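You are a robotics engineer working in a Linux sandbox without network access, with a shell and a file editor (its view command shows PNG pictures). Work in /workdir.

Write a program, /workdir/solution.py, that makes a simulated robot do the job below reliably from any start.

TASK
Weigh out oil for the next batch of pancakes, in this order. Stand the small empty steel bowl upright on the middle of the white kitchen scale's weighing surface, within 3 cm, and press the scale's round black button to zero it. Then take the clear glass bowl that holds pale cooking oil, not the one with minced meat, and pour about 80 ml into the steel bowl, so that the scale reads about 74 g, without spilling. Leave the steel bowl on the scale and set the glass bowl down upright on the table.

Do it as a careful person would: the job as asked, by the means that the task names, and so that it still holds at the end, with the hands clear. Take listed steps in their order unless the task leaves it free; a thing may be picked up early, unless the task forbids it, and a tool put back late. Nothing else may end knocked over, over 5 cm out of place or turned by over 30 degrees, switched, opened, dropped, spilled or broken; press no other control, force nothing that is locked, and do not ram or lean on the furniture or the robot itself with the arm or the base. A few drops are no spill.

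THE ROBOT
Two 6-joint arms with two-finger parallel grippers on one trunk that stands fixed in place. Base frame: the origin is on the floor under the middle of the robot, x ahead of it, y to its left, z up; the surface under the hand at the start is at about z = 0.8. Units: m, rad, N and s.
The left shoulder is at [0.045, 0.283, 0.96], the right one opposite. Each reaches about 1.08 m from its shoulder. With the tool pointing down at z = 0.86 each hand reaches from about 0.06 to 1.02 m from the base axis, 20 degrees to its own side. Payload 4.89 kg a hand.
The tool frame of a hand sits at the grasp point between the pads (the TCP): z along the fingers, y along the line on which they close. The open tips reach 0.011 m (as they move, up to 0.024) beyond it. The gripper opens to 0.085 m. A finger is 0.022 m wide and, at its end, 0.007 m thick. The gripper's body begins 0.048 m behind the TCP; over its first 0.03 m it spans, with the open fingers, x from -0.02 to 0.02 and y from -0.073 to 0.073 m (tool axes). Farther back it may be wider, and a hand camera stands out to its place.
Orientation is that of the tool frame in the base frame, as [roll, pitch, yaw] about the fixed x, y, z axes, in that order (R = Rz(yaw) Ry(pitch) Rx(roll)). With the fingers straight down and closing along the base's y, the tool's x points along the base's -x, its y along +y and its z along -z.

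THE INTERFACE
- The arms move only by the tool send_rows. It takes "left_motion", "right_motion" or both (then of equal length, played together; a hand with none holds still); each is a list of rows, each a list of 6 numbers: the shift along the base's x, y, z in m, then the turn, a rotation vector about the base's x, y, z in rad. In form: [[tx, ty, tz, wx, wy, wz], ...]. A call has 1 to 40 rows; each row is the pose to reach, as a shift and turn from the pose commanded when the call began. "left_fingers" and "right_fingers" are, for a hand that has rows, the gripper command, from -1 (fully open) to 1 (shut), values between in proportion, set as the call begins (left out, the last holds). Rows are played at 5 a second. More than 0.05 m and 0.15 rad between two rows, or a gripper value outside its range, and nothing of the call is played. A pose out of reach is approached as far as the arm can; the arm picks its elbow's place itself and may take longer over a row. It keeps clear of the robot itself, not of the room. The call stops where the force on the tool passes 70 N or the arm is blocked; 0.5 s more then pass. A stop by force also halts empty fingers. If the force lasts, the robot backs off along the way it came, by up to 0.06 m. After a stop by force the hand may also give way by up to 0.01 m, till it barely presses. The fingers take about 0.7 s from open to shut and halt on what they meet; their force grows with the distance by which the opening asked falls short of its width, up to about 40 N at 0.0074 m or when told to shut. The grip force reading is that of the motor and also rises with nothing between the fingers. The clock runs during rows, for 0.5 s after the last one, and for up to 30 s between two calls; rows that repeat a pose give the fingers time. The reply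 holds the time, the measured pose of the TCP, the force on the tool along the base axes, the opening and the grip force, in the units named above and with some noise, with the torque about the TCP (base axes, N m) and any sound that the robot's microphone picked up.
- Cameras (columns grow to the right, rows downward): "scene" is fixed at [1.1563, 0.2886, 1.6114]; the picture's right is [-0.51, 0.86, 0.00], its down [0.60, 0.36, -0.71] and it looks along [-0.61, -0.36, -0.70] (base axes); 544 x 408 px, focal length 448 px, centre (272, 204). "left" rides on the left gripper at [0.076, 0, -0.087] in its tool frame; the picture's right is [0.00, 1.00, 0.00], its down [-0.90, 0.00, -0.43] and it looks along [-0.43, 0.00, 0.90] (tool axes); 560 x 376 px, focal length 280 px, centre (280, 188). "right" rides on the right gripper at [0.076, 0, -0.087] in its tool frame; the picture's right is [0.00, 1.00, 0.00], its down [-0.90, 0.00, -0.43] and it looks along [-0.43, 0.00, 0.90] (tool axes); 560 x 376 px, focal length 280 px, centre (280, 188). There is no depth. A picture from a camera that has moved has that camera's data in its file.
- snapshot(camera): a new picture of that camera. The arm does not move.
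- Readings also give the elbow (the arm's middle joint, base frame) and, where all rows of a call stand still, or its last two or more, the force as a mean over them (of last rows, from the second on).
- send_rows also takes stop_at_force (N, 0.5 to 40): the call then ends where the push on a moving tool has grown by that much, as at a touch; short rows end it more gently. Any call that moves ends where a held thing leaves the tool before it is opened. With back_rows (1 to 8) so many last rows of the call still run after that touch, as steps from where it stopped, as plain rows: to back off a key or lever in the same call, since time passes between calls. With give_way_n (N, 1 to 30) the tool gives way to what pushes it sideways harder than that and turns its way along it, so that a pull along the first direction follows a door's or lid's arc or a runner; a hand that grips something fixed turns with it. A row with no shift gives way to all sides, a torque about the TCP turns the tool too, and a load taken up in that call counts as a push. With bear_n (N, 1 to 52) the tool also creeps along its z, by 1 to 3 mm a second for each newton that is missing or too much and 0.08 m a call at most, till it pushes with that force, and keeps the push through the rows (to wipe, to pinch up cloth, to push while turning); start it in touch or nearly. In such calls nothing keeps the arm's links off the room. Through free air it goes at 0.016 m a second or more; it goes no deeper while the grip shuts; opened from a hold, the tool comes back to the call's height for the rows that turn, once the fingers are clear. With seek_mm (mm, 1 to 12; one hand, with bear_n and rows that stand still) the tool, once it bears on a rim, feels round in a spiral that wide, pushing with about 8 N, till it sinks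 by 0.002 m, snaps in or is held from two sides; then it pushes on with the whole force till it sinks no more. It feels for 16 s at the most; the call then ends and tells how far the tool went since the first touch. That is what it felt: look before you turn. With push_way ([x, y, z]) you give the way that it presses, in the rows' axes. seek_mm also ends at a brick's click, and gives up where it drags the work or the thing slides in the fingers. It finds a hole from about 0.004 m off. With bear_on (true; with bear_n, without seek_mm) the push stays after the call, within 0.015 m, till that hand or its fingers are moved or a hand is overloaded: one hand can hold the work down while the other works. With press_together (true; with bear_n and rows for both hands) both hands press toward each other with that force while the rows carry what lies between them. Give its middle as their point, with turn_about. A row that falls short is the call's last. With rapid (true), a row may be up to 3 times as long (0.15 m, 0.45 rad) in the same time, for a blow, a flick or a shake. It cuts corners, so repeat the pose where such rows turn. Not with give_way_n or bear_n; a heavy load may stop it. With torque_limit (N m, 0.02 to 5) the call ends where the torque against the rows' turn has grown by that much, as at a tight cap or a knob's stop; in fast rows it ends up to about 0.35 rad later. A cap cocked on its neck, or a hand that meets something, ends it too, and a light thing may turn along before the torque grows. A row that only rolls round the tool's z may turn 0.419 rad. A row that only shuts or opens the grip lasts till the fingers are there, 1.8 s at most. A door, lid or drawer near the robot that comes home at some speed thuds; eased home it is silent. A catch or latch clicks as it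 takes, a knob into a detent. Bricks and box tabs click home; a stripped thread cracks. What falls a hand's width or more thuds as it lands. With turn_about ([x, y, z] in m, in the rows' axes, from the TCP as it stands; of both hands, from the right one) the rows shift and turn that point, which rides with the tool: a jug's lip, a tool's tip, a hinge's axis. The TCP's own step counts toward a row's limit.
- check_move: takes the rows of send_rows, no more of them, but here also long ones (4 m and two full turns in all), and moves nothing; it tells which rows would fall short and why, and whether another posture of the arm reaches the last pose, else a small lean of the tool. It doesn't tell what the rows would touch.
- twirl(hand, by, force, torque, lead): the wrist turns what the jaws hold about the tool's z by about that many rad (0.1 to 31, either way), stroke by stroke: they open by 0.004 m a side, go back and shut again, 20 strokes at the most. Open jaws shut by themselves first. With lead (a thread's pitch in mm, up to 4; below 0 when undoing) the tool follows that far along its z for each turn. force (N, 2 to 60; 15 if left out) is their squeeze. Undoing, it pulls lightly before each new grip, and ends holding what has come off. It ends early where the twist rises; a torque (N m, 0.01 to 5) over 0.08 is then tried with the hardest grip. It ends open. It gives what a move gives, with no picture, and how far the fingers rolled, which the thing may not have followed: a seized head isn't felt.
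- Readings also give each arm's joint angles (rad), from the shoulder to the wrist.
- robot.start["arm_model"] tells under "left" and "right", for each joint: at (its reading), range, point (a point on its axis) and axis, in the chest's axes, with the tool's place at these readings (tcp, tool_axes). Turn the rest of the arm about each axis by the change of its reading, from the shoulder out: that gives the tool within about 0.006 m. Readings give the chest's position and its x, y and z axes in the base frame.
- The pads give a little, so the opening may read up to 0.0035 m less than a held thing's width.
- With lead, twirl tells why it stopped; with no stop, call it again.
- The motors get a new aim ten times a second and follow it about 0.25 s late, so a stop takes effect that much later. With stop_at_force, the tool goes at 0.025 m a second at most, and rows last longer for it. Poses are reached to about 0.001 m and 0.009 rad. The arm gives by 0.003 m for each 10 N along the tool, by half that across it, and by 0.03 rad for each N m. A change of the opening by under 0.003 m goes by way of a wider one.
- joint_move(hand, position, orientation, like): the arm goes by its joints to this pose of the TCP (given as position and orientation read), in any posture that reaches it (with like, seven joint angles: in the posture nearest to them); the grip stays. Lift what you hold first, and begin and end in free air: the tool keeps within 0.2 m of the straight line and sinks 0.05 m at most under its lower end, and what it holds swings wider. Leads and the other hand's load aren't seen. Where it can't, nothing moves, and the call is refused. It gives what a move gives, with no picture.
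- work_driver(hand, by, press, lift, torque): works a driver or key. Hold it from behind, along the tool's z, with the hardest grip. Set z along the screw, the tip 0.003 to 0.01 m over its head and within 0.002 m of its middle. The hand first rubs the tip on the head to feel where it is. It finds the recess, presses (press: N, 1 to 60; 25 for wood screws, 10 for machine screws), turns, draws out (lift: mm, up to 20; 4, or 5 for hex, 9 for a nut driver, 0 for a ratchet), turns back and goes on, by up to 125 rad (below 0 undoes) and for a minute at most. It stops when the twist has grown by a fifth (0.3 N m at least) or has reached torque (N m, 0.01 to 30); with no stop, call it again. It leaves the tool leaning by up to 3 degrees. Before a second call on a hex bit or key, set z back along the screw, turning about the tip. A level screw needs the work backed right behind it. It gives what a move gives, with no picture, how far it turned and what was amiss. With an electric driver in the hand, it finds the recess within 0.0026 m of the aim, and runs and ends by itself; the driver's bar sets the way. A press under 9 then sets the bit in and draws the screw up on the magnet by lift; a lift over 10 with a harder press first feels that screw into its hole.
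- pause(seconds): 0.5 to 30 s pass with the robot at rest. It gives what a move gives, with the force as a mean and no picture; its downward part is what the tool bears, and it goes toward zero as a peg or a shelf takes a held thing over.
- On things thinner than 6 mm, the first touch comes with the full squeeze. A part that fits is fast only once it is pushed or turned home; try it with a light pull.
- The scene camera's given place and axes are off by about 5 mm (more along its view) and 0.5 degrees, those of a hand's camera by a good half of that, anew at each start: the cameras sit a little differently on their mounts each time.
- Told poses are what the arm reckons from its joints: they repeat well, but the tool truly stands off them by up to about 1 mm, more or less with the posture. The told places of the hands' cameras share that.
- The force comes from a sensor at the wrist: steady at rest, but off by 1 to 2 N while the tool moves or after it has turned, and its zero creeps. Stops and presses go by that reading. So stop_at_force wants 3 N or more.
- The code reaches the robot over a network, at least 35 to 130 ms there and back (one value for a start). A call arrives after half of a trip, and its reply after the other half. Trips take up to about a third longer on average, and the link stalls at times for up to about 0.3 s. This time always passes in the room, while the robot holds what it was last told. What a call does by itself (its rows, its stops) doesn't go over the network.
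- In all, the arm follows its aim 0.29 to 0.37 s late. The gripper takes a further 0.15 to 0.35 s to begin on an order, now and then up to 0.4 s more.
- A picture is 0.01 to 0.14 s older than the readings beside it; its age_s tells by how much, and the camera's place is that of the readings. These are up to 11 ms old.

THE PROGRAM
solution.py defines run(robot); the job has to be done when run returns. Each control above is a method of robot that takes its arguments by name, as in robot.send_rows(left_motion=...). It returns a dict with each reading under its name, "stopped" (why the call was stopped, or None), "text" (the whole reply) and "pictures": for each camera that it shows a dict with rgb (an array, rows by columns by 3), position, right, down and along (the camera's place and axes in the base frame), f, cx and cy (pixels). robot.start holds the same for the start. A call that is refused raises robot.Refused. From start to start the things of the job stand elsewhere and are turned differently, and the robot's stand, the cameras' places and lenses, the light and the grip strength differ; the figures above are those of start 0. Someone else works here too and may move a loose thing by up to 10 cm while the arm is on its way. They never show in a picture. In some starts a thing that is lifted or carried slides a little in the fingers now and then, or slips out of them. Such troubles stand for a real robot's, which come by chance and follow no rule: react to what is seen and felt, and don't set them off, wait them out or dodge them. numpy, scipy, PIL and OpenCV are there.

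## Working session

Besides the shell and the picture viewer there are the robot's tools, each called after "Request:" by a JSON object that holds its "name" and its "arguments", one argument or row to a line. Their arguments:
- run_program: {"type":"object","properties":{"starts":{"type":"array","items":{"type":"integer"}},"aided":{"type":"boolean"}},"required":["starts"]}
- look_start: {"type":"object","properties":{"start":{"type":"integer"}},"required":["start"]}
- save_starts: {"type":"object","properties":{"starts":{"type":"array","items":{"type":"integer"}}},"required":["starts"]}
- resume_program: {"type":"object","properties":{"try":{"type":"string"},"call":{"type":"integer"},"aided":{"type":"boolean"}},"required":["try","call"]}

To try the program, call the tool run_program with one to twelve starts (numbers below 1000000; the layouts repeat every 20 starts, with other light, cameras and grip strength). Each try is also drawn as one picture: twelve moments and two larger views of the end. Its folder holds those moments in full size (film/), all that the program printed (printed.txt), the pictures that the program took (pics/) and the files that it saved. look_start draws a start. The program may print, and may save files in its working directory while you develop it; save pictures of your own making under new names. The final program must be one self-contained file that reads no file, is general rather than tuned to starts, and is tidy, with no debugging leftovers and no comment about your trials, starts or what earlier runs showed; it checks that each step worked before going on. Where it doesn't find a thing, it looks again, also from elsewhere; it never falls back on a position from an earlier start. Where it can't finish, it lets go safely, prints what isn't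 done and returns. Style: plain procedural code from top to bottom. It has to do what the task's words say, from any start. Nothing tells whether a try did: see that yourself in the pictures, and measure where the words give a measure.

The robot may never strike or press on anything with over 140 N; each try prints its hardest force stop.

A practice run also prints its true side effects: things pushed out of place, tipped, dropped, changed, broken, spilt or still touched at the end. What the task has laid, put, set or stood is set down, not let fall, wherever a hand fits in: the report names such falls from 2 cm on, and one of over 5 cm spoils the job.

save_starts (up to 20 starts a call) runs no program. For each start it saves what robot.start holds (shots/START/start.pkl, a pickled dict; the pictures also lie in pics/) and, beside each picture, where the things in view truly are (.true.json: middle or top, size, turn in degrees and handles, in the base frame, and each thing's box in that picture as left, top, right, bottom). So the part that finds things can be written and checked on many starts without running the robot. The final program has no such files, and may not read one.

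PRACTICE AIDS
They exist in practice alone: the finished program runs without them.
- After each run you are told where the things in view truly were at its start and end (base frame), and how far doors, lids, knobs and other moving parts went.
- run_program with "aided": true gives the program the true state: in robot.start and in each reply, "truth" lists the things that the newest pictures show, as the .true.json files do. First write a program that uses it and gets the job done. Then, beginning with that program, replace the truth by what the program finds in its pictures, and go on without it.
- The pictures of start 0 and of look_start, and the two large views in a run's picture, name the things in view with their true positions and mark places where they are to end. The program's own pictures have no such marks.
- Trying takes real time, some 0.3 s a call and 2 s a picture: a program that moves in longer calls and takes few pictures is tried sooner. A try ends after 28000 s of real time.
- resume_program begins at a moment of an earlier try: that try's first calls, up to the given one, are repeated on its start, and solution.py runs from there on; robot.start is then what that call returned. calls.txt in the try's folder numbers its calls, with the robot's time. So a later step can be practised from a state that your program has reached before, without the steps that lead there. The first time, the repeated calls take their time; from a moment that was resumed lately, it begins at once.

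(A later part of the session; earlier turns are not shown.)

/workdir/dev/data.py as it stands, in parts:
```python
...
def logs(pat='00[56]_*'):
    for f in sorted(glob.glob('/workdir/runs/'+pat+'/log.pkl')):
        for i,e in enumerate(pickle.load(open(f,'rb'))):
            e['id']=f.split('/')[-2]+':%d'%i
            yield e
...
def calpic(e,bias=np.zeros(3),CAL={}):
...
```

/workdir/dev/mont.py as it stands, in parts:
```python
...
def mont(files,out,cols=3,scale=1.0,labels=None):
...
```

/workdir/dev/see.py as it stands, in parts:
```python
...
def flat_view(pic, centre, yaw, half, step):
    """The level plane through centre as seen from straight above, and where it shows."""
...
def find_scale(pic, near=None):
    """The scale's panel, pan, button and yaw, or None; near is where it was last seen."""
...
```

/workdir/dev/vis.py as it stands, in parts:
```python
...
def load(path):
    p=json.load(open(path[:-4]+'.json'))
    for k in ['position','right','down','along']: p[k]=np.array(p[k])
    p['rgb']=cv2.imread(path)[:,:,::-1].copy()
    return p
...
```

```bash
cd /workdir; cat dev/lib.py; cat dev/e3.py; cat dev/data.py dev/vis.py dev/t_id.py dev/ml.py dev/mont.py; ls runs
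```

```text
import numpy as np, cv2
from scipy.spatial.transform import Rotation as Rot

DOWN = np.diag([-1.0, 1.0, -1.0])
CAM = np.array([0.076, 0, -0.087])
CAM_AXES = np.array([[0, 1, 0], [-0.902, 0, -0.431], [-0.431, 0, 0.902]]).T
S = {}

def rv(v):
    return Rot.from_rotvec(v).as_matrix()

def rz(a):
    return rv([0, 0, a])

def pose(hand):
    r = S['r']
    return np.array(r[hand + '_position']), Rot.from_euler('xyz', r[hand + '_orientation']).as_matrix()

def rows_to(hand, p, R, step=0.045, turn=0.13, n=None):
    p0, R0 = pose(hand)
    d = np.array(p) - p0
    w = Rot.from_matrix(R @ R0.T).as_rotvec()
    if n is None:
        n = max(1, int(np.ceil(max(np.linalg.norm(d) / step, np.linalg.norm(w) / turn))))
    return [list(np.r_[d, w] * (k + 1) / n) for k in range(n)]

def go(robot, hand, p, R, fingers=None, step=0.045, turn=0.13, hold=1, **kw):
    rows = rows_to(hand, p, R, step, turn)
    rows += [rows[-1]] * hold
    if fingers is not None:
        kw[hand + '_fingers'] = fingers
    if len(rows) > 40:
        S['r'] = robot.send_rows(**{hand + '_motion': rows[:39]}, **kw)
        return go(robot, hand, p, R, fingers, step, turn, hold)
    S['r'] = robot.send_rows(**{hand + '_motion': rows}, **kw)
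    return S['r']

def grip(robot, hand, f, n=5):
    S['r'] = robot.send_rows(**{hand + '_motion': [[0] * 6] * n, hand + '_fingers': f})
    return S['r']

def cam_pose(campos, yaw, pitch):
    """tool pose with the camera at campos; pitch 0: tool straight down; +0.446: camera straight down"""
    R = rz(yaw) @ rv([0, pitch, 0]) @ DOWN
    return np.array(campos) - R @ CAM, R

def thing(r, name):
    t = r['truth']
    if isinstance(t, dict):
        t = t.get('things', t)
    for x in t:
        if x['name'] == name:
            return x

def show(tag, hand):
    r = S['r']
    print(tag, 't', r['time'], 'p', r[hand + '_position'], 'o', r[hand + '_orientation'], 'F', r[hand + '_ft_force'], 'T', r[hand + '_torque'],
          'w', r[hand + '_gripper_width'], 'g', r[hand + '_finger_force'], 'stop', r['stopped'], 'pics', list(r.get('pictures', {})))
import pickle
UP = np.array([0, 0, 1.0])
LOG = []
def opening(w):
    return 1 - 2 * w / 0.085

def rim_pose(c, r, z, az, lean):
    out = np.array([np.cos(az), np.sin(az), 0])
    R = rz(az - np.pi / 2) @ rv([-lean, 0, 0]) @ DOWN
    return np.array([c[0], c[1], z]) + r * out, R

K = {}
def snap(robot, cam, tag):
    r = robot.snapshot(camera=cam)
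    T = {t['name']: t for t in r['truth']}
    p, R = pose('left')
    s = ''
    for n in T:
        if n in K and n not in ('steel bowl', 'oil bowl', 'egg', 'folded pancake') and 'leaf' not in n and 'centre' in T[n] and np.linalg.norm(np.subtract(T[n]['centre'], K[n]['centre'])) > 0.004:
            s += ' MOVED %s %s' % (n, T[n]['centre'])
    K.update(T)
    for n in ('steel bowl', 'oil bowl'):
        if n in T:
            t = T[n]
            s += ' | %s %s t%s y%s' % (n[:3], t['centre'], t['tilt'], t['yaw'])
            loc = R.T @ (np.array(t['centre']) - p)
            if np.linalg.norm(loc) < 0.09: s += ' in-hand %s' % np.round(loc * 1000)
    print('  snap', tag, cam, S['r']['time'], 'w', S['r']['left_gripper_width'], s)
    pic = dict(r['pictures'][cam])
    LOG.append(dict(tag=tag, cam=cam, pic=pic, truth=dict(K), seen=list(T), pose=pose(cam), width=S['r'][cam + '_gripper_width']))

def look_pose(cam, target, yaw=0.0):
    a = np.array(target, float) - cam; a /= np.linalg.norm(a)
    right = np.array([-np.sin(yaw), np.cos(yaw), 0]); right -= a * (a @ right); right /= np.linalg.norm(right)
    C = np.c_[right, np.cross(a, right), a] @ rv([-0.25, 0, 0])
    R = C @ CAM_AXES.T
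    R = Rot.from_matrix(R).as_matrix()
    return np.array(cam) - R @ CAM, R

def c(n):
    return np.array(K[n].get('centre', K[n].get('top')))

def mv(robot, tag, *a, **k):
    r = go(robot, *a, **k)
    if r['stopped'] or 'heard' in r['text']:
        show(tag, a[0]); print([l for l in r['text'].split('\n') if 'heard' in l])
    return r

def pick(robot, name, r, dz, az, lean):
    for k in range(4):
        b = c(name); z = K[name]['foot_top_z'][1] + dz
        p, R = rim_pose(b, r, z, az, lean)
        mv(robot, 'hi', 'left', p + 0.17 * UP, R, fingers=opening(0.04), hold=2)
        snap(robot, 'left', name + ' high')
        if np.linalg.norm(c(name) - b) > 0.005: continue
        mv(robot, 'lo', 'left', p - 0.05 * R[:, 2], R, hold=2)
        snap(robot, 'left', name + ' low')
        if np.linalg.norm(c(name) - b) > 0.005: continue
        mv(robot, 'down', 'left', p, R, stop_at_force=5)
        snap(robot, 'left', name + ' around')
        if np.linalg.norm(c(name) - b) > 0.005:
            mv(robot, 'lo', 'left', p - 0.05 * R[:, 2], R)
            continue
        grip(robot, 'left', 1, 5); show('grip', 'left')
        mv(robot, 'lift', 'left', p + 0.012 * UP, R, step=0.005, hold=3); show('lifted', 'left')
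        snap(robot, 'left', name + ' held')
        if S['r']['left_gripper_width'] > 0.002:
            return p, R, b
        grip(robot, 'left', opening(0.04), 5)
        mv(robot, 'up', 'left', p + 0.17 * UP, R)
        snap(robot, 'left', name + ' lost')
    raise RuntimeError('no pick')

def put_steel(robot):
    for k in range(4):
        pan = c('kitchen scale pan')
        if np.linalg.norm(c('steel bowl')[:2] - pan[:2]) < 0.012: return k
        if K['steel bowl']['tilt'] > 20: raise RuntimeError('tipped')
        p, R, b = pick(robot, 'steel bowl', 0.0585, -0.002, np.pi / 2, 0.22)
        q = p + np.r_[pan[:2] - b[:2], 0.848 - b[2]]
        mv(robot, 'raise', 'left', np.r_[p[:2], q[2] + 0.018], R, step=0.015, hold=0)
        mv(robot, 'carry', 'left', q + 0.018 * UP, R, step=0.025, hold=2)
        snap(robot, 'left', 'steel bowl over')
        snap(robot, 'right', 'steel bowl over')
        if S['r']['left_gripper_width'] > 0.002:
            mv(robot, 'set', 'left', q - 0.008 * UP, R, stop_at_force=4)
        grip(robot, 'left', opening(0.04), 5)
        p, R = pose('left')
        mv(robot, 'out', 'left', p - 0.05 * R[:, 2], R, hold=0)
        mv(robot, 'up', 'left', p + 0.17 * UP, R, hold=2)
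        snap(robot, 'left', 'steel bowl placed')

def job(robot):
    mv(robot, 'survey', 'left', *look_pose([0.45, 0.22, 1.43], [0.46, 0.22, 0.83]), hold=2)
    snap(robot, 'left', 'survey')
    for t in robot.start['truth']: K.setdefault(t['name'], t)
    pan = c('kitchen scale pan')
    watch = look_pose(pan + [-0.10, -0.15, 0.26], pan + [-0.035, 0, 0.03])
    mv(robot, 'watch', 'right', *watch, hold=2)
    snap(robot, 'right', 'watch0')
    put_steel(robot)
    for k in range(3):
        mv(robot, 'survey2', 'left', *look_pose([0.55, 0.2, 1.33], [0.68, 0.17, 0.83]), hold=2)
        snap(robot, 'left', 'survey2')
        btn = c('kitchen scale pan') + [-0.104, -0.055, 0.003]
        mv(robot, 'b', 'right', btn + [0, 0, 0.12], DOWN, fingers=1, hold=2)
        snap(robot, 'right', 'button')
        if np.linalg.norm(c('steel bowl')[:2] - pan[:2]) < 0.012: break
        mv(robot, 'watch', 'right', *watch, fingers=-1)
        put_steel(robot)
    mv(robot, 'b', 'right', btn + [0, 0, 0.034], DOWN)
    snap(robot, 'right', 'button low')
    mv(robot, 'press', 'right', btn + [0, 0, 0.015], DOWN, stop_at_force=5)
    mv(robot, 'b', 'right', btn + [0, 0, 0.12], DOWN, hold=0)
    mv(robot, 'watch', 'right', *watch, fingers=-1, hold=2)
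    snap(robot, 'right', 'tared')
    put_steel(robot)
    az = np.radians(135)
    p, R, oil = pick(robot, 'oil bowl', 0.067, 0.0, az, 0.16)
    mv(robot, 'lift', 'left', p + 0.1 * UP, R, step=0.015, hold=2)
    snap(robot, 'left', 'oil bowl lifted')
    lip0 = np.array([oil[0], oil[1], 0.862]) - 0.069 * np.array([np.cos(az), np.sin(az), 0])
    lip_t = R.T @ (lip0 - p)
    d = np.array([0, -1.0, 0])
    R1 = rz(np.pi / 2 - az) @ R
    axis = np.cross(UP, d)
    def at(th):
        st = c('steel bowl')
        Rt = rv(axis * np.radians(th)) @ R1
        h = np.interp(th, [0, 30, 50], [0.082, 0.062, 0.045])
        return np.array([st[0], st[1], 0.879 + h]) - 0.01 * d - Rt @ lip_t, Rt
    mv(robot, 'over', 'left', *at(0), step=0.015, turn=0.06, hold=2)
    snap(robot, 'left', 'oil bowl over'); snap(robot, 'right', 'oil bowl over')
    rng = np.random.default_rng()
    for th in [15, 28] + list(np.array([34.5, 37, 39.5, 42, 44]) + rng.uniform(-1, 1, 5)):
        if S['r']['left_gripper_width'] < 0.002: raise RuntimeError('lost oil')
        mv(robot, 'tilt', 'left', *at(th), step=0.01, turn=0.03, hold=6)
        if th > 30: snap(robot, 'right', 'pour %.1f' % th)
        if th == 28 or th > 43: snap(robot, 'left', 'oil bowl tilt %.1f' % th)
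    for th in [30, 15, 0]:
        mv(robot, 'back', 'left', *at(th), step=0.015, turn=0.06, hold=0)
    mv(robot, 'home', 'left', p + 0.1 * UP, R, step=0.015, turn=0.06)
    mv(robot, 'low', 'left', p + 0.015 * UP, R, step=0.015, turn=0.06, hold=2)
    snap(robot, 'left', 'oil bowl back')
    mv(robot, 'set', 'left', p - 0.01 * UP, R, stop_at_force=5)
    grip(robot, 'left', opening(0.04), 5)
    mv(robot, 'out', 'left', p - 0.05 * R[:, 2], R, hold=0)
    mv(robot, 'up', 'left', p + 0.17 * UP, R, hold=2)
    snap(robot, 'left', 'oil bowl done'); snap(robot, 'right', 'done')

def run(robot):
    S['r'] = robot.start
    try:
        job(robot)
    except RuntimeError as e:
        print('FAILED', e)
        snap(robot, 'scene' if 0 else 'left', 'fail')
    finally:
        pickle.dump(LOG, open('log.pkl', 'wb'))
        pass
        print(' ' * 2500)
import glob,pickle,json,numpy as np
def logs(pat='00[56]_*'):
    for f in sorted(glob.glob('/workdir/runs/'+pat+'/log.pkl')):
        for i,e in enumerate(pickle.load(open(f,'rb'))):
            e['id']=f.split('/')[-2]+':%d'%i
            yield e
def starts(cams=('left','right')):
    for d in sorted(glob.glob('/workdir/shots/*'),key=lambda d:int(d.split('/')[-1])):
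        s=pickle.load(open(d+'/start.pkl','rb'))
        T={}
        for c in ['scene','right','left']:
            for t in json.load(open(f'{d}/pics/000_{c}.true.json'))['things']: T[t['name']]=t
        for c in cams:
            yield dict(id=d.split('/')[-1]+c,tag='start',cam=c,pic=s['pictures'][c],truth=T,width=0.085)
def calpic(e,bias=np.zeros(3),CAL={}):
    import see,vis
    pic=dict(e['pic'],opening=e['width'])
    key=(e['id'].split(':')[0],e['cam'])
    if key not in CAL:
        if e['tag']=='start': CAL[key]=see.camera_shift([pic])[0]
        else: CAL[key]=see.camera_shift([dict(vis.load('/workdir/runs/%s/pics/000_%s.png'%key),opening=0.0852)])[0]
    R=np.c_[pic['right'],pic['down'],pic['along']]@see.CAMERA_AXES.T
    pic['position']=pic['position']+R@(CAL[key]-bias)
    pic['R']=R
    return pic
import json,cv2,numpy as np,glob,os
def load(path):
    p=json.load(open(path[:-4]+'.json'))
    for k in ['position','right','down','along']: p[k]=np.array(p[k])
    p['rgb']=cv2.imread(path)[:,:,::-1].copy()
    return p
def proj(p,X):
    d=np.asarray(X)-p['position']
    z=d@p['along']
    return np.stack([p['cx']+p['f']*(d@p['right'])/z,p['cy']+p['f']*(d@p['down'])/z],-1)
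def ray(p,u,v):
    return p['along']+p['right']*(u-p['cx'])/p['f']+p['down']*(v-p['cy'])/p['f']
def onz(p,u,v,z):
    d=ray(p,u,v); return p['position']+d*(z-p['position'][2])/d[2]
def circ(c,r,z,n=72):
    a=np.linspace(0,2*np.pi,n,endpoint=False)
    return np.c_[c[0]+r*np.cos(a),c[1]+r*np.sin(a),np.full(n,z)]
def ortho(p,c,half,z,res=0.001):
    n=int(2*half/res)
    g=(np.arange(n)-(n-1)/2)*res
    X=np.stack([c[0]-g[:,None]+0*g[None],c[1]-g[None]+0*g[:,None],np.full((n,n),z)],-1)
    uv=proj(p,X).astype(np.float32)-0.5
    return cv2.remap(p['rgb'],uv[...,0],uv[...,1],cv2.INTER_CUBIC)
import sys,time,collections,itertools,warnings; sys.path.insert(0,'dev')
warnings.simplefilter('ignore')
from see import *; from data import *
name=sys.argv[1]; bowl=STEEL if name=='steel' else GLASS
G=collections.defaultdict(list);B=[];M=[]
np.set_printoptions(precision=2,suppress=True,linewidth=200)
for e in itertools.chain(logs(),starts(['left','right'])):
    tag=e['tag'].split()[0] if e['tag'].startswith('pour') else e['tag']
    if any(w in tag for w in('tilt','button','over','lifted','back','held')): continue
    pic=calpic(e)
    t=np.array(e['truth'][name+' bowl']['centre'])+[0,0,0.030]
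    if t[2]>0.885: continue
    a=np.linspace(0,6.28,36);vis=project(pic,t+bowl['radius']*np.c_[np.cos(a),np.sin(a),0*a])[2].mean()
    p=find_bowl(pic,bowl,np.array([0.62,0.15]),0.45,dict(pan=np.array(e['truth']['kitchen scale pan']['top']),yaw=0))
    if p is not None and np.linalg.norm(p-t)<0.012: G[tag].append([*(p-t)*1000,vis,*find_bowl.info])
    elif p is not None: B.append((round(find_bowl.info[0],2),e['id'],tag,round(vis,2),np.array(find_bowl.info),p-e['truth']['kitchen scale pan']['top']+[0.558,0,0.818],round(np.linalg.norm(p-t),3)))
    elif vis>0.6: M.append((e['id'],tag,round(vis,2)))
for k,v in G.items():
    v=np.array(v); print(k.ljust(18),len(v),'min',np.nanmin(v,0),'max',np.nanmax(v,0))
print('false',len(B))
for b in sorted(B,key=lambda b:-b[0])[:12]: print(*b)
print('missed',M)
import sys,glob,pickle
sys.path.insert(0,'/workdir/dev')
from mont import mont
L=pickle.load(open(glob.glob('runs/'+sys.argv[1]+'/log.pkl')[0],'rb'))
if len(sys.argv)>4: L=[e for e in L if any(t in e['tag'] for t in sys.argv[4].split(','))]
mont([e['pic']['rgb'][:,:,::-1].copy() for e in L],'out/m.png',int(sys.argv[2]),float(sys.argv[3]),[e['tag'] for e in L])
import cv2,numpy as np,sys
def mont(files,out,cols=3,scale=1.0,labels=None):
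    ims=[]
    for i,f in enumerate(files):
        im=cv2.imread(f) if isinstance(f,str) else f.copy()
        if scale!=1: im=cv2.resize(im,None,fx=scale,fy=scale,interpolation=cv2.INTER_CUBIC if scale>1 else cv2.INTER_AREA)
        if labels: cv2.putText(im,str(labels[i]),(5,20),0,0.6,(0,0,255),2)
        ims.append(im)
    H=max(i.shape[0] for i in ims);W=max(i.shape[1] for i in ims)
    rows=(len(ims)+cols-1)//cols
    M=np.zeros((rows*H,cols*W,3),np.uint8)
    for k,im in enumerate(ims):
        r,c=divmod(k,cols);M[r*H:r*H+im.shape[0],c*W:c*W+im.shape[1]]=im
    cv2.imwrite(out,M)
002_start0
003_start0
004_start0
005_start1
005_start2
006_start12
006_start16
006_start19
006_start3
006_start4
006_start5
006_start6
006_start7
006_start8
006_start9
```

```bash
cd /workdir; python dev/ml.py 006_start3 4 0.7 survey,watch0,high,low,placed,tared,pour,done; python - <<'E'
import pickle
L=pickle.load(open('runs/006_start3/log.pkl','rb'))
for n,t in L[-1]['truth'].items(): print(n,{k:v for k,v in t.items() if k not in('name','box')})
E
```

```text
steel bowl {'centre': [0.507, 0.05, 0.848], 'size': [0.122, 0.119, 0.061], 'yaw': -175.0, 'tilt': 0, 'foot_top_z': [0.818, 0.879]}
kitchen scale pan {'top': [0.508, 0.05, 0.818], 'size': [0.146, 0.14], 'yaw': -90.0}
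kitchen scale tare button {'centre': [0.404, -0.005, 0.819], 'handles': [[0.404, -0.005, 0.821]], 'moves': 'slides', 'axis': [0.0, 0.0, -1.0], 'now': -0.0, 'shut_open': [0.0, 0.002]}
oil bowl {'centre': [0.791, 0.13, 0.831], 'size': [0.14, 0.136, 0.062], 'yaw': -89.0, 'tilt': 0, 'foot_top_z': [0.8, 0.862]}
front steel table {'top': [0.794, -0.25, 0.8], 'size': [1.96, 0.867], 'yaw': -90.0}
folded pancake {'centre': [0.74, -0.035, 0.824], 'corners': [[0.793, -0.077, 0.826], [0.719, 0.016, 0.832], [0.677, -0.021, 0.818], [0.777, -0.096, 0.814]], 'top_z': 0.844}
mint leaf {'centre': [0.743, -0.124, 0.834], 'size': [0.041, 0.016, 0.003], 'yaw': 167.0, 'tilt': 15, 'foot_top_z': [0.827, 0.84]}
herb leaf {'centre': [0.782, -0.163, 0.829], 'size': [0.044, 0.044, 0.004], 'yaw': -49.0, 'tilt': 14, 'foot_top_z': [0.821, 0.837]}
kitchen scale {'centre': [0.49, 0.05, 0.809], 'size': [0.17, 0.22, 0.018], 'yaw': -90.0, 'tilt': 0, 'foot_top_z': [0.8, 0.818]}
speckled plate {'centre': [0.737, -0.08, 0.813], 'size': [0.225, 0.225, 0.027], 'yaw': -90.0, 'tilt': 0, 'foot_top_z': [0.8, 0.827]}
perilla leaf {'centre': [0.782, -0.136, 0.828], 'size': [0.05, 0.053, 0.003], 'yaw': -17.0, 'tilt': 14, 'foot_top_z': [0.818, 0.838]}
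egg {'centre': [0.658, 0.388, 0.824], 'size': [0.043, 0.043, 0.057], 'yaw': -103.0, 'tilt': 94, 'foot_top_z': [0.793, 0.854]}
egg tray {'centre': [0.655, 0.415, 0.811], 'size': [0.17, 0.09, 0.022], 'yaw': -90.0, 'tilt': 0, 'foot_top_z': [0.8, 0.822]}
wooden pestle {'centre': [0.888, 0.216, 0.934], 'size': [0.044, 0.044, 0.197], 'yaw': -126.0, 'tilt': 60, 'foot_top_z': [0.86, 1.008]}
turmeric jar lid {'centre': [0.907, 0.074, 0.876], 'size': [0.068, 0.068, 0.02], 'yaw': -76.0, 'tilt': 0, 'foot_top_z': [0.866, 0.886]}
wooden mortar {'centre': [0.919, 0.183, 0.855], 'size': [0.129, 0.129, 0.111], 'yaw': -90.0, 'tilt': 0, 'foot_top_z': [0.8, 0.911]}
turmeric jar {'centre': [0.907, 0.074, 0.841], 'size': [0.073, 0.073, 0.083], 'yaw': -76.0, 'tilt': 0, 'foot_top_z': [0.8, 0.883]}
pork bowl {'centre': [0.859, 0.352, 0.828], 'size': [0.146, 0.142, 0.056], 'yaw': -90.0, 'tilt': 0, 'foot_top_z': [0.8, 0.856]}
salt jar lid {'centre': [1.009, 0.135, 0.876], 'size': [0.068, 0.068, 0.02], 'yaw': -48.0, 'tilt': 0, 'foot_top_z': [0.866, 0.886]}
```

View /workdir/out/m.png

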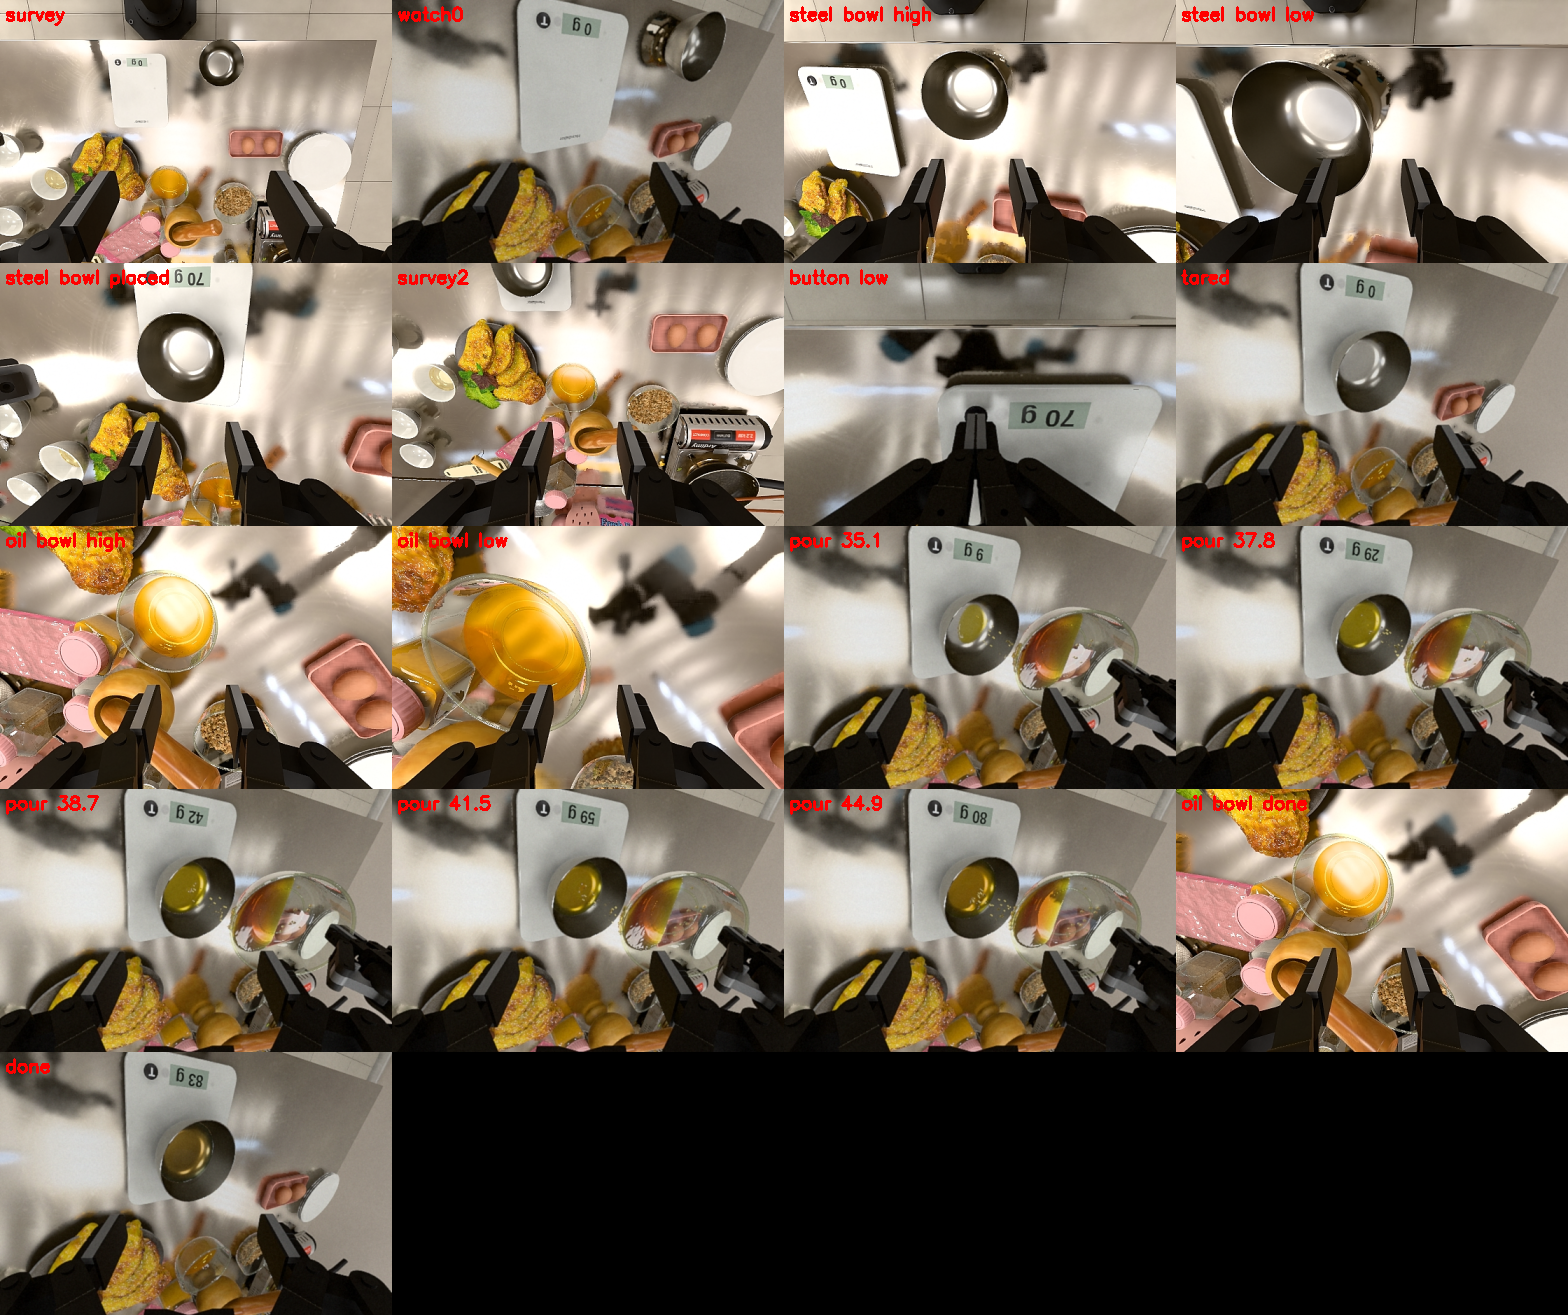

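```bash
cd /workdir; cat > dev/t_disp.py <<'E'
import sys,pickle,glob,warnings; sys.path.insert(0,'dev')
from see import *; from data import *; import vis
from mont import mont
out=[]
def add(id,pic,near):
    s=find_scale(pic,near)
    if s['score']<0.72: print('low',id,s['score']); return
    v,seen=flat_view(pic,s['panel'],s['yaw'],(0.0115,0.0295),0.0005)
    out.append(dict(id=id,view=v,score=s['score'],pic=pic,scale=s))
for e in logs():
    if e['cam']=='right' and (e['tag'].startswith('pour') or e['tag'] in('done','tared','watch0','button')):
        pan=np.array(e['truth']['kitchen scale pan']['top'])
        add(e['id']+' '+e['tag'],calpic(e),dict(panel=pan-[0.104,0,0],yaw=0))
for f in sorted(glob.glob('runs/004_start0/pics/*_right.png'))[1:]:
    p=dict(vis.load(f),opening=0.085)
    add('4:'+f[-13:-10],p,dict(panel=np.array([0.454,0,0.818]),yaw=0))
pickle.dump(out,open('out/disp.pkl','wb'))
sel=[i for i,o in enumerate(out) if 'pour' in o['id'] or 'done' in o['id'] or o['id'].startswith('4:')]
ims=[]
for i in sel:
    im=cv2.resize(out[i]['view'][:,:,::-1].astype(np.uint8),None,fx=1.3,fy=1.3,interpolation=cv2.INTER_CUBIC)
    im=cv2.copyMakeBorder(im,16,0,0,4,0); cv2.putText(im,str(i),(2,13),0,0.45,(0,255,255),1); ims.append(im)
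mont(ims,'out/m.png',10)
print(len(out))
E
python dev/t_disp.py
```

```text
low 006_start6:12 tared 0.5661500096321106
low 4:024 0.43016138672828674
125
```

View /workdir/out/m.png

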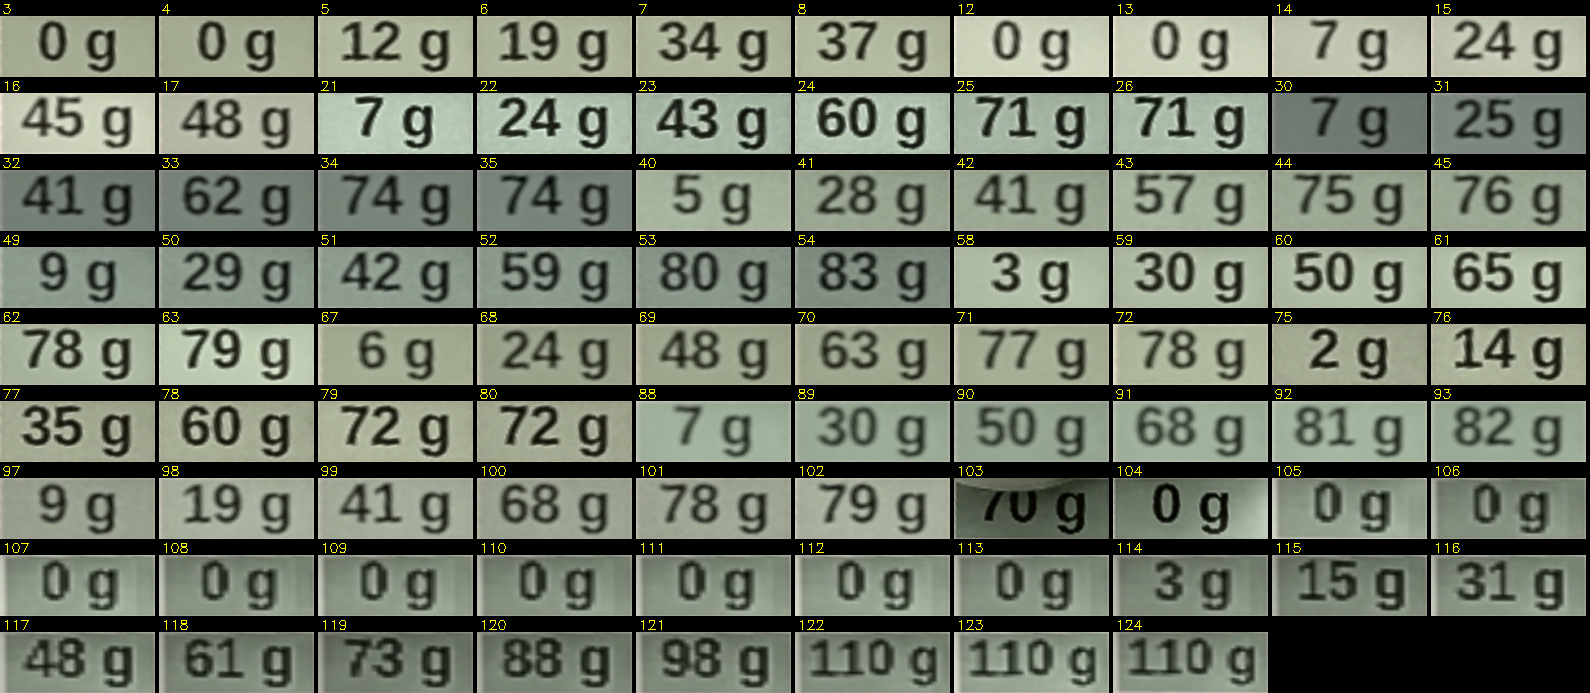

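```bash
cd /workdir; cat > dev/t_glyph.py <<'E'
import sys,pickle; sys.path.insert(0,'dev')
from see import *
D=pickle.load(open('out/disp.pkl','rb'))
lab={3:0,4:0,5:12,6:19,7:34,8:37,12:0,13:0,14:7,15:24,16:45,17:48,21:7,22:24,23:43,24:60,25:71,26:71,30:7,31:25,32:41,33:62,34:74,35:74,40:5,41:28,42:41,43:57,44:75,45:76,49:9,50:29,51:42,52:59,53:80,54:83,58:3,59:30,60:50,61:65,62:78,63:79,67:6,68:24,69:48,70:63,71:77,72:78,75:2,76:14,77:35,78:60,79:72,80:72,88:7,89:30,90:50,91:68,92:81,93:82,97:9,98:19,99:41,100:68,101:78,102:79}
extra={104:0,**{k:0 for k in range(105,114)},114:3,115:15,116:31,117:48,118:61,119:73,120:88,121:98,122:110,123:110,124:110}
pickle.dump((lab,extra),open('out/lab.pkl','wb'))
st=0.00025
def ink(d):
    v,_=flat_view(d['pic'],d['scale']['panel'],d['scale']['yaw'],(0.0115,0.0295),st)
    g=v.mean(2); bg=np.percentile(g[6:-6,8:-8],75); lo=np.percentile(g,3)
    return np.clip((bg-g)/(bg-lo),0,1).astype(np.float32)
I={k:ink(D[k]) for k in lab}
H,W=I[3].shape; print(H,W)
# g column position per length
for n in (1,2):
    ks=[k for k in lab if len(str(lab[k]))==n]
    m=np.mean([I[k] for k in ks],0)
    cols=np.where(m[10:-10].max(0)>0.5)[0]; print(n,(cols[[0,-1]]-(W-1)/2)/4, (cols[np.where(np.diff(cols)>1)[0]]-(W-1)/2)/4,(cols[np.where(np.diff(cols)>1)[0]+1]-(W-1)/2)/4)
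for k in (122,123):
    m=ink(D[k]);cols=np.where(m[10:-10].max(0)>0.6)[0]; print(3,(cols[[0,-1]]-(W-1)/2)/4, (cols[np.where(np.diff(cols)>1)[0]]-(W-1)/2)/4,(cols[np.where(np.diff(cols)>1)[0]+1]-(W-1)/2)/4)
em=21.0; adv=0.556*em
def layout(s):
    w=[{' ':.278,'g':.611,'-':.333}.get(c,.556)*em for c in s]
    x=-sum(w)/2+np.r_[0,np.cumsum(w)[:-1]]
    return [(c,a+b/2) for c,a,b in zip(s,x,w) if c!=' ']
off={k:np.zeros(2) for k in lab}
def crop(k,x,o): return cv2.getRectSubPix(I[k],(48,88),(float((W-1)/2+4*x+o[0]),float((H-1)/2+o[1])))
for it in range(4):
    G={}
    for k in lab:
        for c,x in layout('%d g'%lab[k]): G.setdefault(c,[]).append(crop(k,x,off[k]))
    G={c:np.mean(v,0) for c,v in G.items()}
    for k in lab:
        best=max(((sum((crop(k,x,(a,b))*G[c]).sum() for c,x in layout('%d g'%lab[k])),a,b) for a in np.arange(-5,5.1,.5) for b in np.arange(-4,4.1,.5)))
        off[k]=np.array(best[1:])
print(np.ptp(list(off.values()),axis=0)/4,np.mean(list(off.values()),axis=0)/4)
pickle.dump(G,open('out/glyphs.pkl','wb'))
M=np.hstack([G[c] for c in '0123456789g'])
cv2.imwrite('out/m.png',cv2.resize((255*M).astype(np.uint8),None,fx=3,fy=3))
S=cv2.resize(M,None,fx=.25,fy=.25,interpolation=cv2.INTER_AREA)
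for r in S: print(''.join('#' if v>0.68 else '+' if v>0.40 else '.' for v in r))
E
python dev/t_glyph.py
```

```text
93 237
1 [-13.5   14.25] [-5.] [3.75]
2 [-19.25  20.25] [-11.25   1.25] [-7.75  9.75]
3 [-23.25  24.25] [-12.25  -3.75   8.  ] [-11.75  -1.    15.  ]
3 [-23.25  24.25] [-12.25  -3.75   8.  ] [-11.75  -1.    15.  ]
[1.   0.75] [0.05871212 0.02272727]
....................................................................................................................................
....++++.........+++........++++.......+++++...........++.....++++++++......++++.....+++++++++......++++........++++................
..+######+.....+###+......+######+....+######+........###+...+########.....######+..+#########+...+######+....+######+..............
..###++###....+####+.....+###++###...+##+++###.......+###+...+##+...+.....###++###...++++++###+..+##+..+##+..+###++###..............
.+##....##+..+#+.##+.....+##....##+..##+...+##+.....+####+...+##.........+##....++.........+##...+##....##+..+##....##+.............
.+##....##+......##+............##+.........##+.....##+##+...+#+.........+#+...............##+...+##....##+..##+....+#+....####++##+
.##+....###......##+...........+##+........+##.....+#+.##+...+##+.++.....##+..............+#+....+##....##+..##+....+##...###+++###+
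.##+....+##......##+...........###.......++##+....+#+..##+...+#######+...###+###+.........##......+##++##+...+##....###..+##+...###+
.##+....+##......##+..........###+......+###+.....#+...##+...+###++###+..#########.......+#+.......######....+##+..+###..###....+##+
.##+....+##......##+.........###+.......++###+...+#....##+....+.....###..###+..+##+.....+##.......+#++++#+....#########..###.....##+
.##+....+##......##+.......+###............+##+.+##....##+..........+##..##+....##+.....###......+##....##+....+##+++##..###.....##+
.+##....##+......##+......+##+..............###.+##########+........+##..##+....+##.....##+.....+##+....+##.........+##..###.....##+
.+##....##+......##+......##+.......+++.....###.+##########+.++.....###..+#+....##+....+##......+##+....+##.........##+..+##....+##+
..##+..+##.......##+.....+##+........###...+##+........##+...###...+##+..+##+..+##+....###.......###....###..+##...+##...+##+...###+
..+######+...++#######+..#########+..+########.........##+...+########....+#######.....###.......+###++###+...#######+....#########+
...+####+....+#########..+########+...+#####+..........+#+....+#####+......+####+......+#+........++#####+.....+####+......+##+++##+
.................................................................................................................................##+
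................................................................................................................................+##.
..........................................................................................................................###..+###.
..........................................................................................................................+#######..
............................................................................................................................++++....
....................................................................................................................................
```

View /workdir/out/m.png

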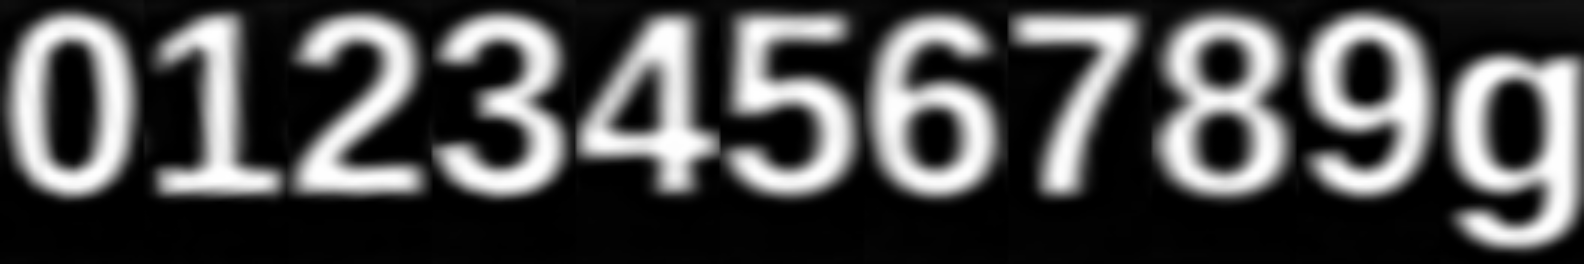

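```bash
cd /workdir; cat >> dev/t_glyph.py <<'E'
print()
cells=[]
for c in '0123456789g':
    A=cv2.warpAffine(G[c],np.float32([[0.973,0,23.5*0.027+(1.6 if c=='g' else 0)],[0,1,0]]),(48,88),flags=cv2.INTER_LINEAR|cv2.WARP_INVERSE_MAP)
    cells.append(cv2.resize(A,None,fx=.25,fy=.25,interpolation=cv2.INTER_AREA))
S=np.hstack(cells)
open('out/font.txt','w').write('\n'.join(''.join('#' if v>0.68 else '+' if v>0.40 else '.' for v in r) for r in S[1:21]))
E
python dev/t_glyph.py >/dev/null; cat out/font.txt; echo
cat > dev/ocr.py <<'E'
from see import *
FONT = open('/workdir/out/font.txt').read()
GLYPHS = np.hsplit(np.array([[".+#".index(c) / 2 for c in line] for line in FONT.split()], np.float32), 11)


def text_pattern(grams):
    """The ink of a reading as the display draws it, at half a millimetre a pixel."""
    ink = np.hstack([GLYPHS[int(digit)] for digit in str(grams)] + [np.zeros((20, 7), np.float32), GLYPHS[10]])
    size = 2 * min(1, 52 / ink.shape[1])
    place = np.array([[0.973 * size, 0, 53.5 - 0.973 * size * (ink.shape[1] - 1) / 2], [0, size, 19.5 - 9.5 * size]])
    return cv2.GaussianBlur(cv2.warpAffine(ink, place, (108, 40)), (0, 0), 0.9)


def read_display(pic, scale):
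    """The grams that the display shows, or None where that is not plain."""
    view, seen = flat_view(pic, scale["panel"], scale["yaw"], (0.0115, 0.0295), 0.0005)
    grey = cv2.GaussianBlur(view.mean(axis=2), (0, 0), 0.6)
    ink = 1 - grey / (cv2.blur(cv2.dilate(grey, np.ones((13, 13))), (13, 13)) + 1)
    misfit = np.array([1 - cv2.matchTemplate(ink, text_pattern(g), cv2.TM_CCOEFF_NORMED).max() for g in range(200)])
    best, second = np.sort(misfit)[:2]
    return int(misfit.argmin()), best, second
E
cat > dev/t_ocr.py <<'E'
import sys,pickle,time; sys.path.insert(0,'dev')
from ocr import *
D=pickle.load(open('out/disp.pkl','rb'));lab,extra=pickle.load(open('out/lab.pkl','rb'))
for i,d in enumerate(D):
    t=d['id'].split()[-1]
    if t in('tared','watch0'): extra[i]=0
    if t=='button': extra[i]=70
rng=np.random.default_rng(0)
for blur,noise in((0,0),(1.0,4),(1.6,8)):
  R=[]
  t0=time.time()
  for name,L in(('lab',lab),('extra',extra)):
    for k,g in L.items():
        pic=dict(D[k]['pic'])
        if blur: pic['rgb']=np.clip(cv2.GaussianBlur(pic['rgb'],(0,0),blur)+rng.normal(0,noise,pic['rgb'].shape),0,255).astype(np.uint8)
        r,b,s=read_display(pic,D[k]['scale']); R.append((b,s-b,s/b))
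        if r!=g or (not blur and (b>0.1 or s/b<1.25)): print(name,k,D[k]['id'],g,r,round(b,3),round(s,3))
  R=np.array(R); print(blur,np.percentile(R,[0,10,50,90,100],axis=0).round(3).T,(time.time()-t0)/len(R))
E
python dev/t_ocr.py
```

```text
....++++.........+++........++++.......+++++...........++.....++++++++......++++.....++++++++++.....++++........++++................
..+######+.....+###+......+######+....#######+........###+...+########+...+######+..+#########+...+######+....+######+..............
..###++###....#####+.....+###++###+..+##+++###+......+###+...+##+...+.....###++###...++++++###+..+##+..+##+..+###++###..............
.+##....##+..+++.##+.....+#+....##+..##+...+##+.....+####+...+#+.........+##....++.........+##...+##....##+..###....##+.............
.+##....###......##+............##+.........##+.....##+##+...+#+.........##+...............+#+...##+....##+..##+....+##...+####++##.
.##+....+##......##+...........+##+........+##.....+#+.##+...+##+.++.....##+..............+##....+##....##+..##+....+##..+###++####.
.##+....+##......##+...........###.......++##+....+#+..##+...########+..+##++###+........+##+.....+##++##+...##+....###..###....###.
.##+....+##......##+..........###+......+###+.....#+...##+...+###++###+.+#########.......+#+......+######....+##+..+###++##+....+##.
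.##+....+##......##+........+###+.......++###+...+#....##+....+.....###.+###+..+##+.....+##+......##++++##....#########++##+....+##.
.##+....+##......##+.......+###............+##+.+#+....##+..........+##.+##+....###.....###......##+....###....+##+++##.+##+....+##.
.##+....###......##+......+##+..............###.+##########+........+##..##+....+##....+##+.....+##+....+##.........+##.+##+....+##.
.+##....##+......##+......##+.......+++.....###.+##########+.++.....+##..##+....###....+##......+##+....+##.........##+.+##+....+##.
.+##+..+##+......##+.....###+.......+###...+##+........##+...##+...+##+..+##+..+##+....###.......###....###..+##...+##+..###...+###.
..+######+...++#######+.+#########+..+########.........##+...+########....########.....###.......+###++###+...#######+...+#########.
...+####+....+#########..#########+...+#####+..........+#+....+#####+......+####+......+#+........+######+.....+####+.....+###+++##.
................................................................................................................................+##.
................................................................................................................................###.
.........................................................................................................................+##+..+##+.
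..........................................................................................................................+######+..
............................................................................................................................++++....
extra 122 4:090 110 110 0.107 0.132
extra 123 4:096 110 110 0.106 0.13
extra 82 006_start7:10 button 70 76 0.35 0.372
0 [[0.013 0.02  0.028 0.07  0.35 ]
 [0.022 0.029 0.046 0.082 0.108]
 [1.063 1.448 2.625 4.167 6.511]] 0.08792909306864585
extra 117 4:077 48 43 0.166 0.188
extra 120 4:084 88 33 0.158 0.164
extra 121 4:087 98 93 0.15 0.173
extra 122 4:090 110 113 0.23 0.244
extra 123 4:096 110 113 0.225 0.236
extra 124 4:105 110 113 0.221 0.23
extra 82 006_start7:10 button 70 76 0.384 0.405
1.0 [[0.031 0.036 0.043 0.165 0.384]
 [0.005 0.023 0.042 0.07  0.092]
 [1.034 1.144 1.986 2.671 3.321]] 0.09846457550602575
lab 91 006_start8:26 pour 42.7 68 63 0.14 0.148
extra 105 4:029 0 3 0.292 0.307
extra 106 4:045 0 3 0.335 0.342
extra 107 4:049 0 3 0.324 0.345
extra 108 4:052 0 3 0.348 0.361
extra 109 4:055 0 3 0.334 0.344
extra 110 4:057 0 3 0.333 0.341
extra 111 4:060 0 3 0.336 0.348
extra 112 4:063 0 3 0.32 0.345
extra 113 4:066 0 3 0.325 0.35
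extra 115 4:071 15 13 0.427 0.436
extra 117 4:077 48 43 0.39 0.414
extra 120 4:084 88 33 0.384 0.391
extra 121 4:087 98 33 0.357 0.364
extra 122 4:090 110 113 0.413 0.437
extra 123 4:096 110 113 0.444 0.452
extra 124 4:105 110 113 0.394 0.419
extra 82 006_start7:10 button 70 76 0.444 0.448
1.6 [[6.000e-02 8.700e-02 1.020e-01 3.350e-01 4.440e-01]
 [1.000e-03 9.000e-03 3.800e-02 5.800e-02 7.400e-02]
 [1.003e+00 1.039e+00 1.378e+00 1.631e+00 1.893e+00]] 0.11204459013477448
```

```bash
cd /workdir; cat > dev/t_crop.py <<'E'
import sys,warnings; sys.path.insert(0,'dev')
from see import *; from data import *
from mont import mont
ims=[];L=[]
seenid=set()
for e in logs():
    if e['tag'] not in('survey','survey2'): continue
    key=(e['id'].split(':')[0],e['tag'])
    if key in seenid: continue
    seenid.add(key)
    pic=calpic(e)
    for n,z in(('oil bowl',.861),('pork bowl',.856),('wooden mortar',.911)):
        c=np.r_[e['truth'][n]['centre'][:2],z]
        v,seen=flat_view(pic,c,0,(0.085,0.085),0.0013)
        v[~seen]*=0.5
        ims.append(v[:,:,::-1].astype(np.uint8))
mont(ims,'out/m.png',12)
E
python dev/t_crop.py
```

```text
Traceback (most recent call last):
  File "/workdir/dev/t_crop.py", line 13, in <module>
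    c=np.r_[e['truth'][n]['centre'][:2],z]
            ~~~~~~~~~~^^^
KeyError: 'pork bowl'
```

View /workdir/out/m.png

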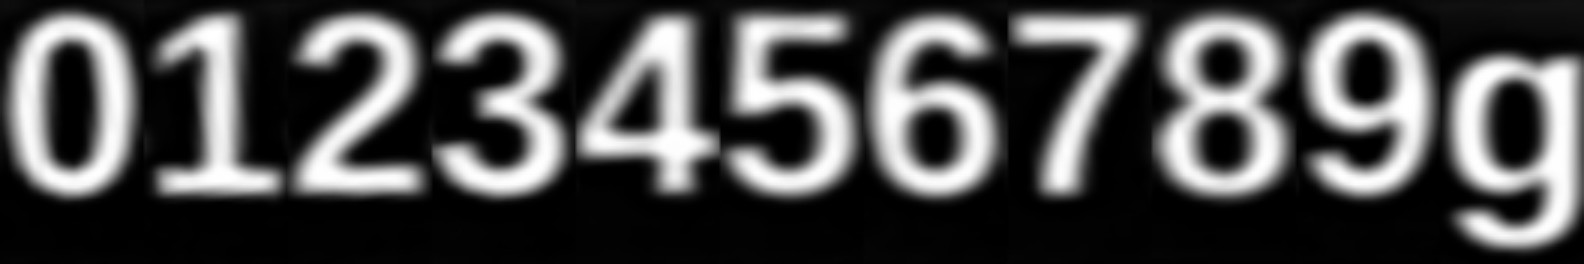

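```bash
cd /workdir; sed -i "s/c=np.r_\[e\['truth'\]\[n\]\['centre'\]\[:2\],z\]/c=np.r_[e['truth'][n]['centre'][:2],z] if n in e['truth'] else np.r_[np.array(e['truth']['kitchen scale pan']['top'][:2])+((.351,.302) if 'pork' in n else (.411,.133)),z]/" dev/t_crop.py; python dev/t_crop.py
```

```text
(no output)
```

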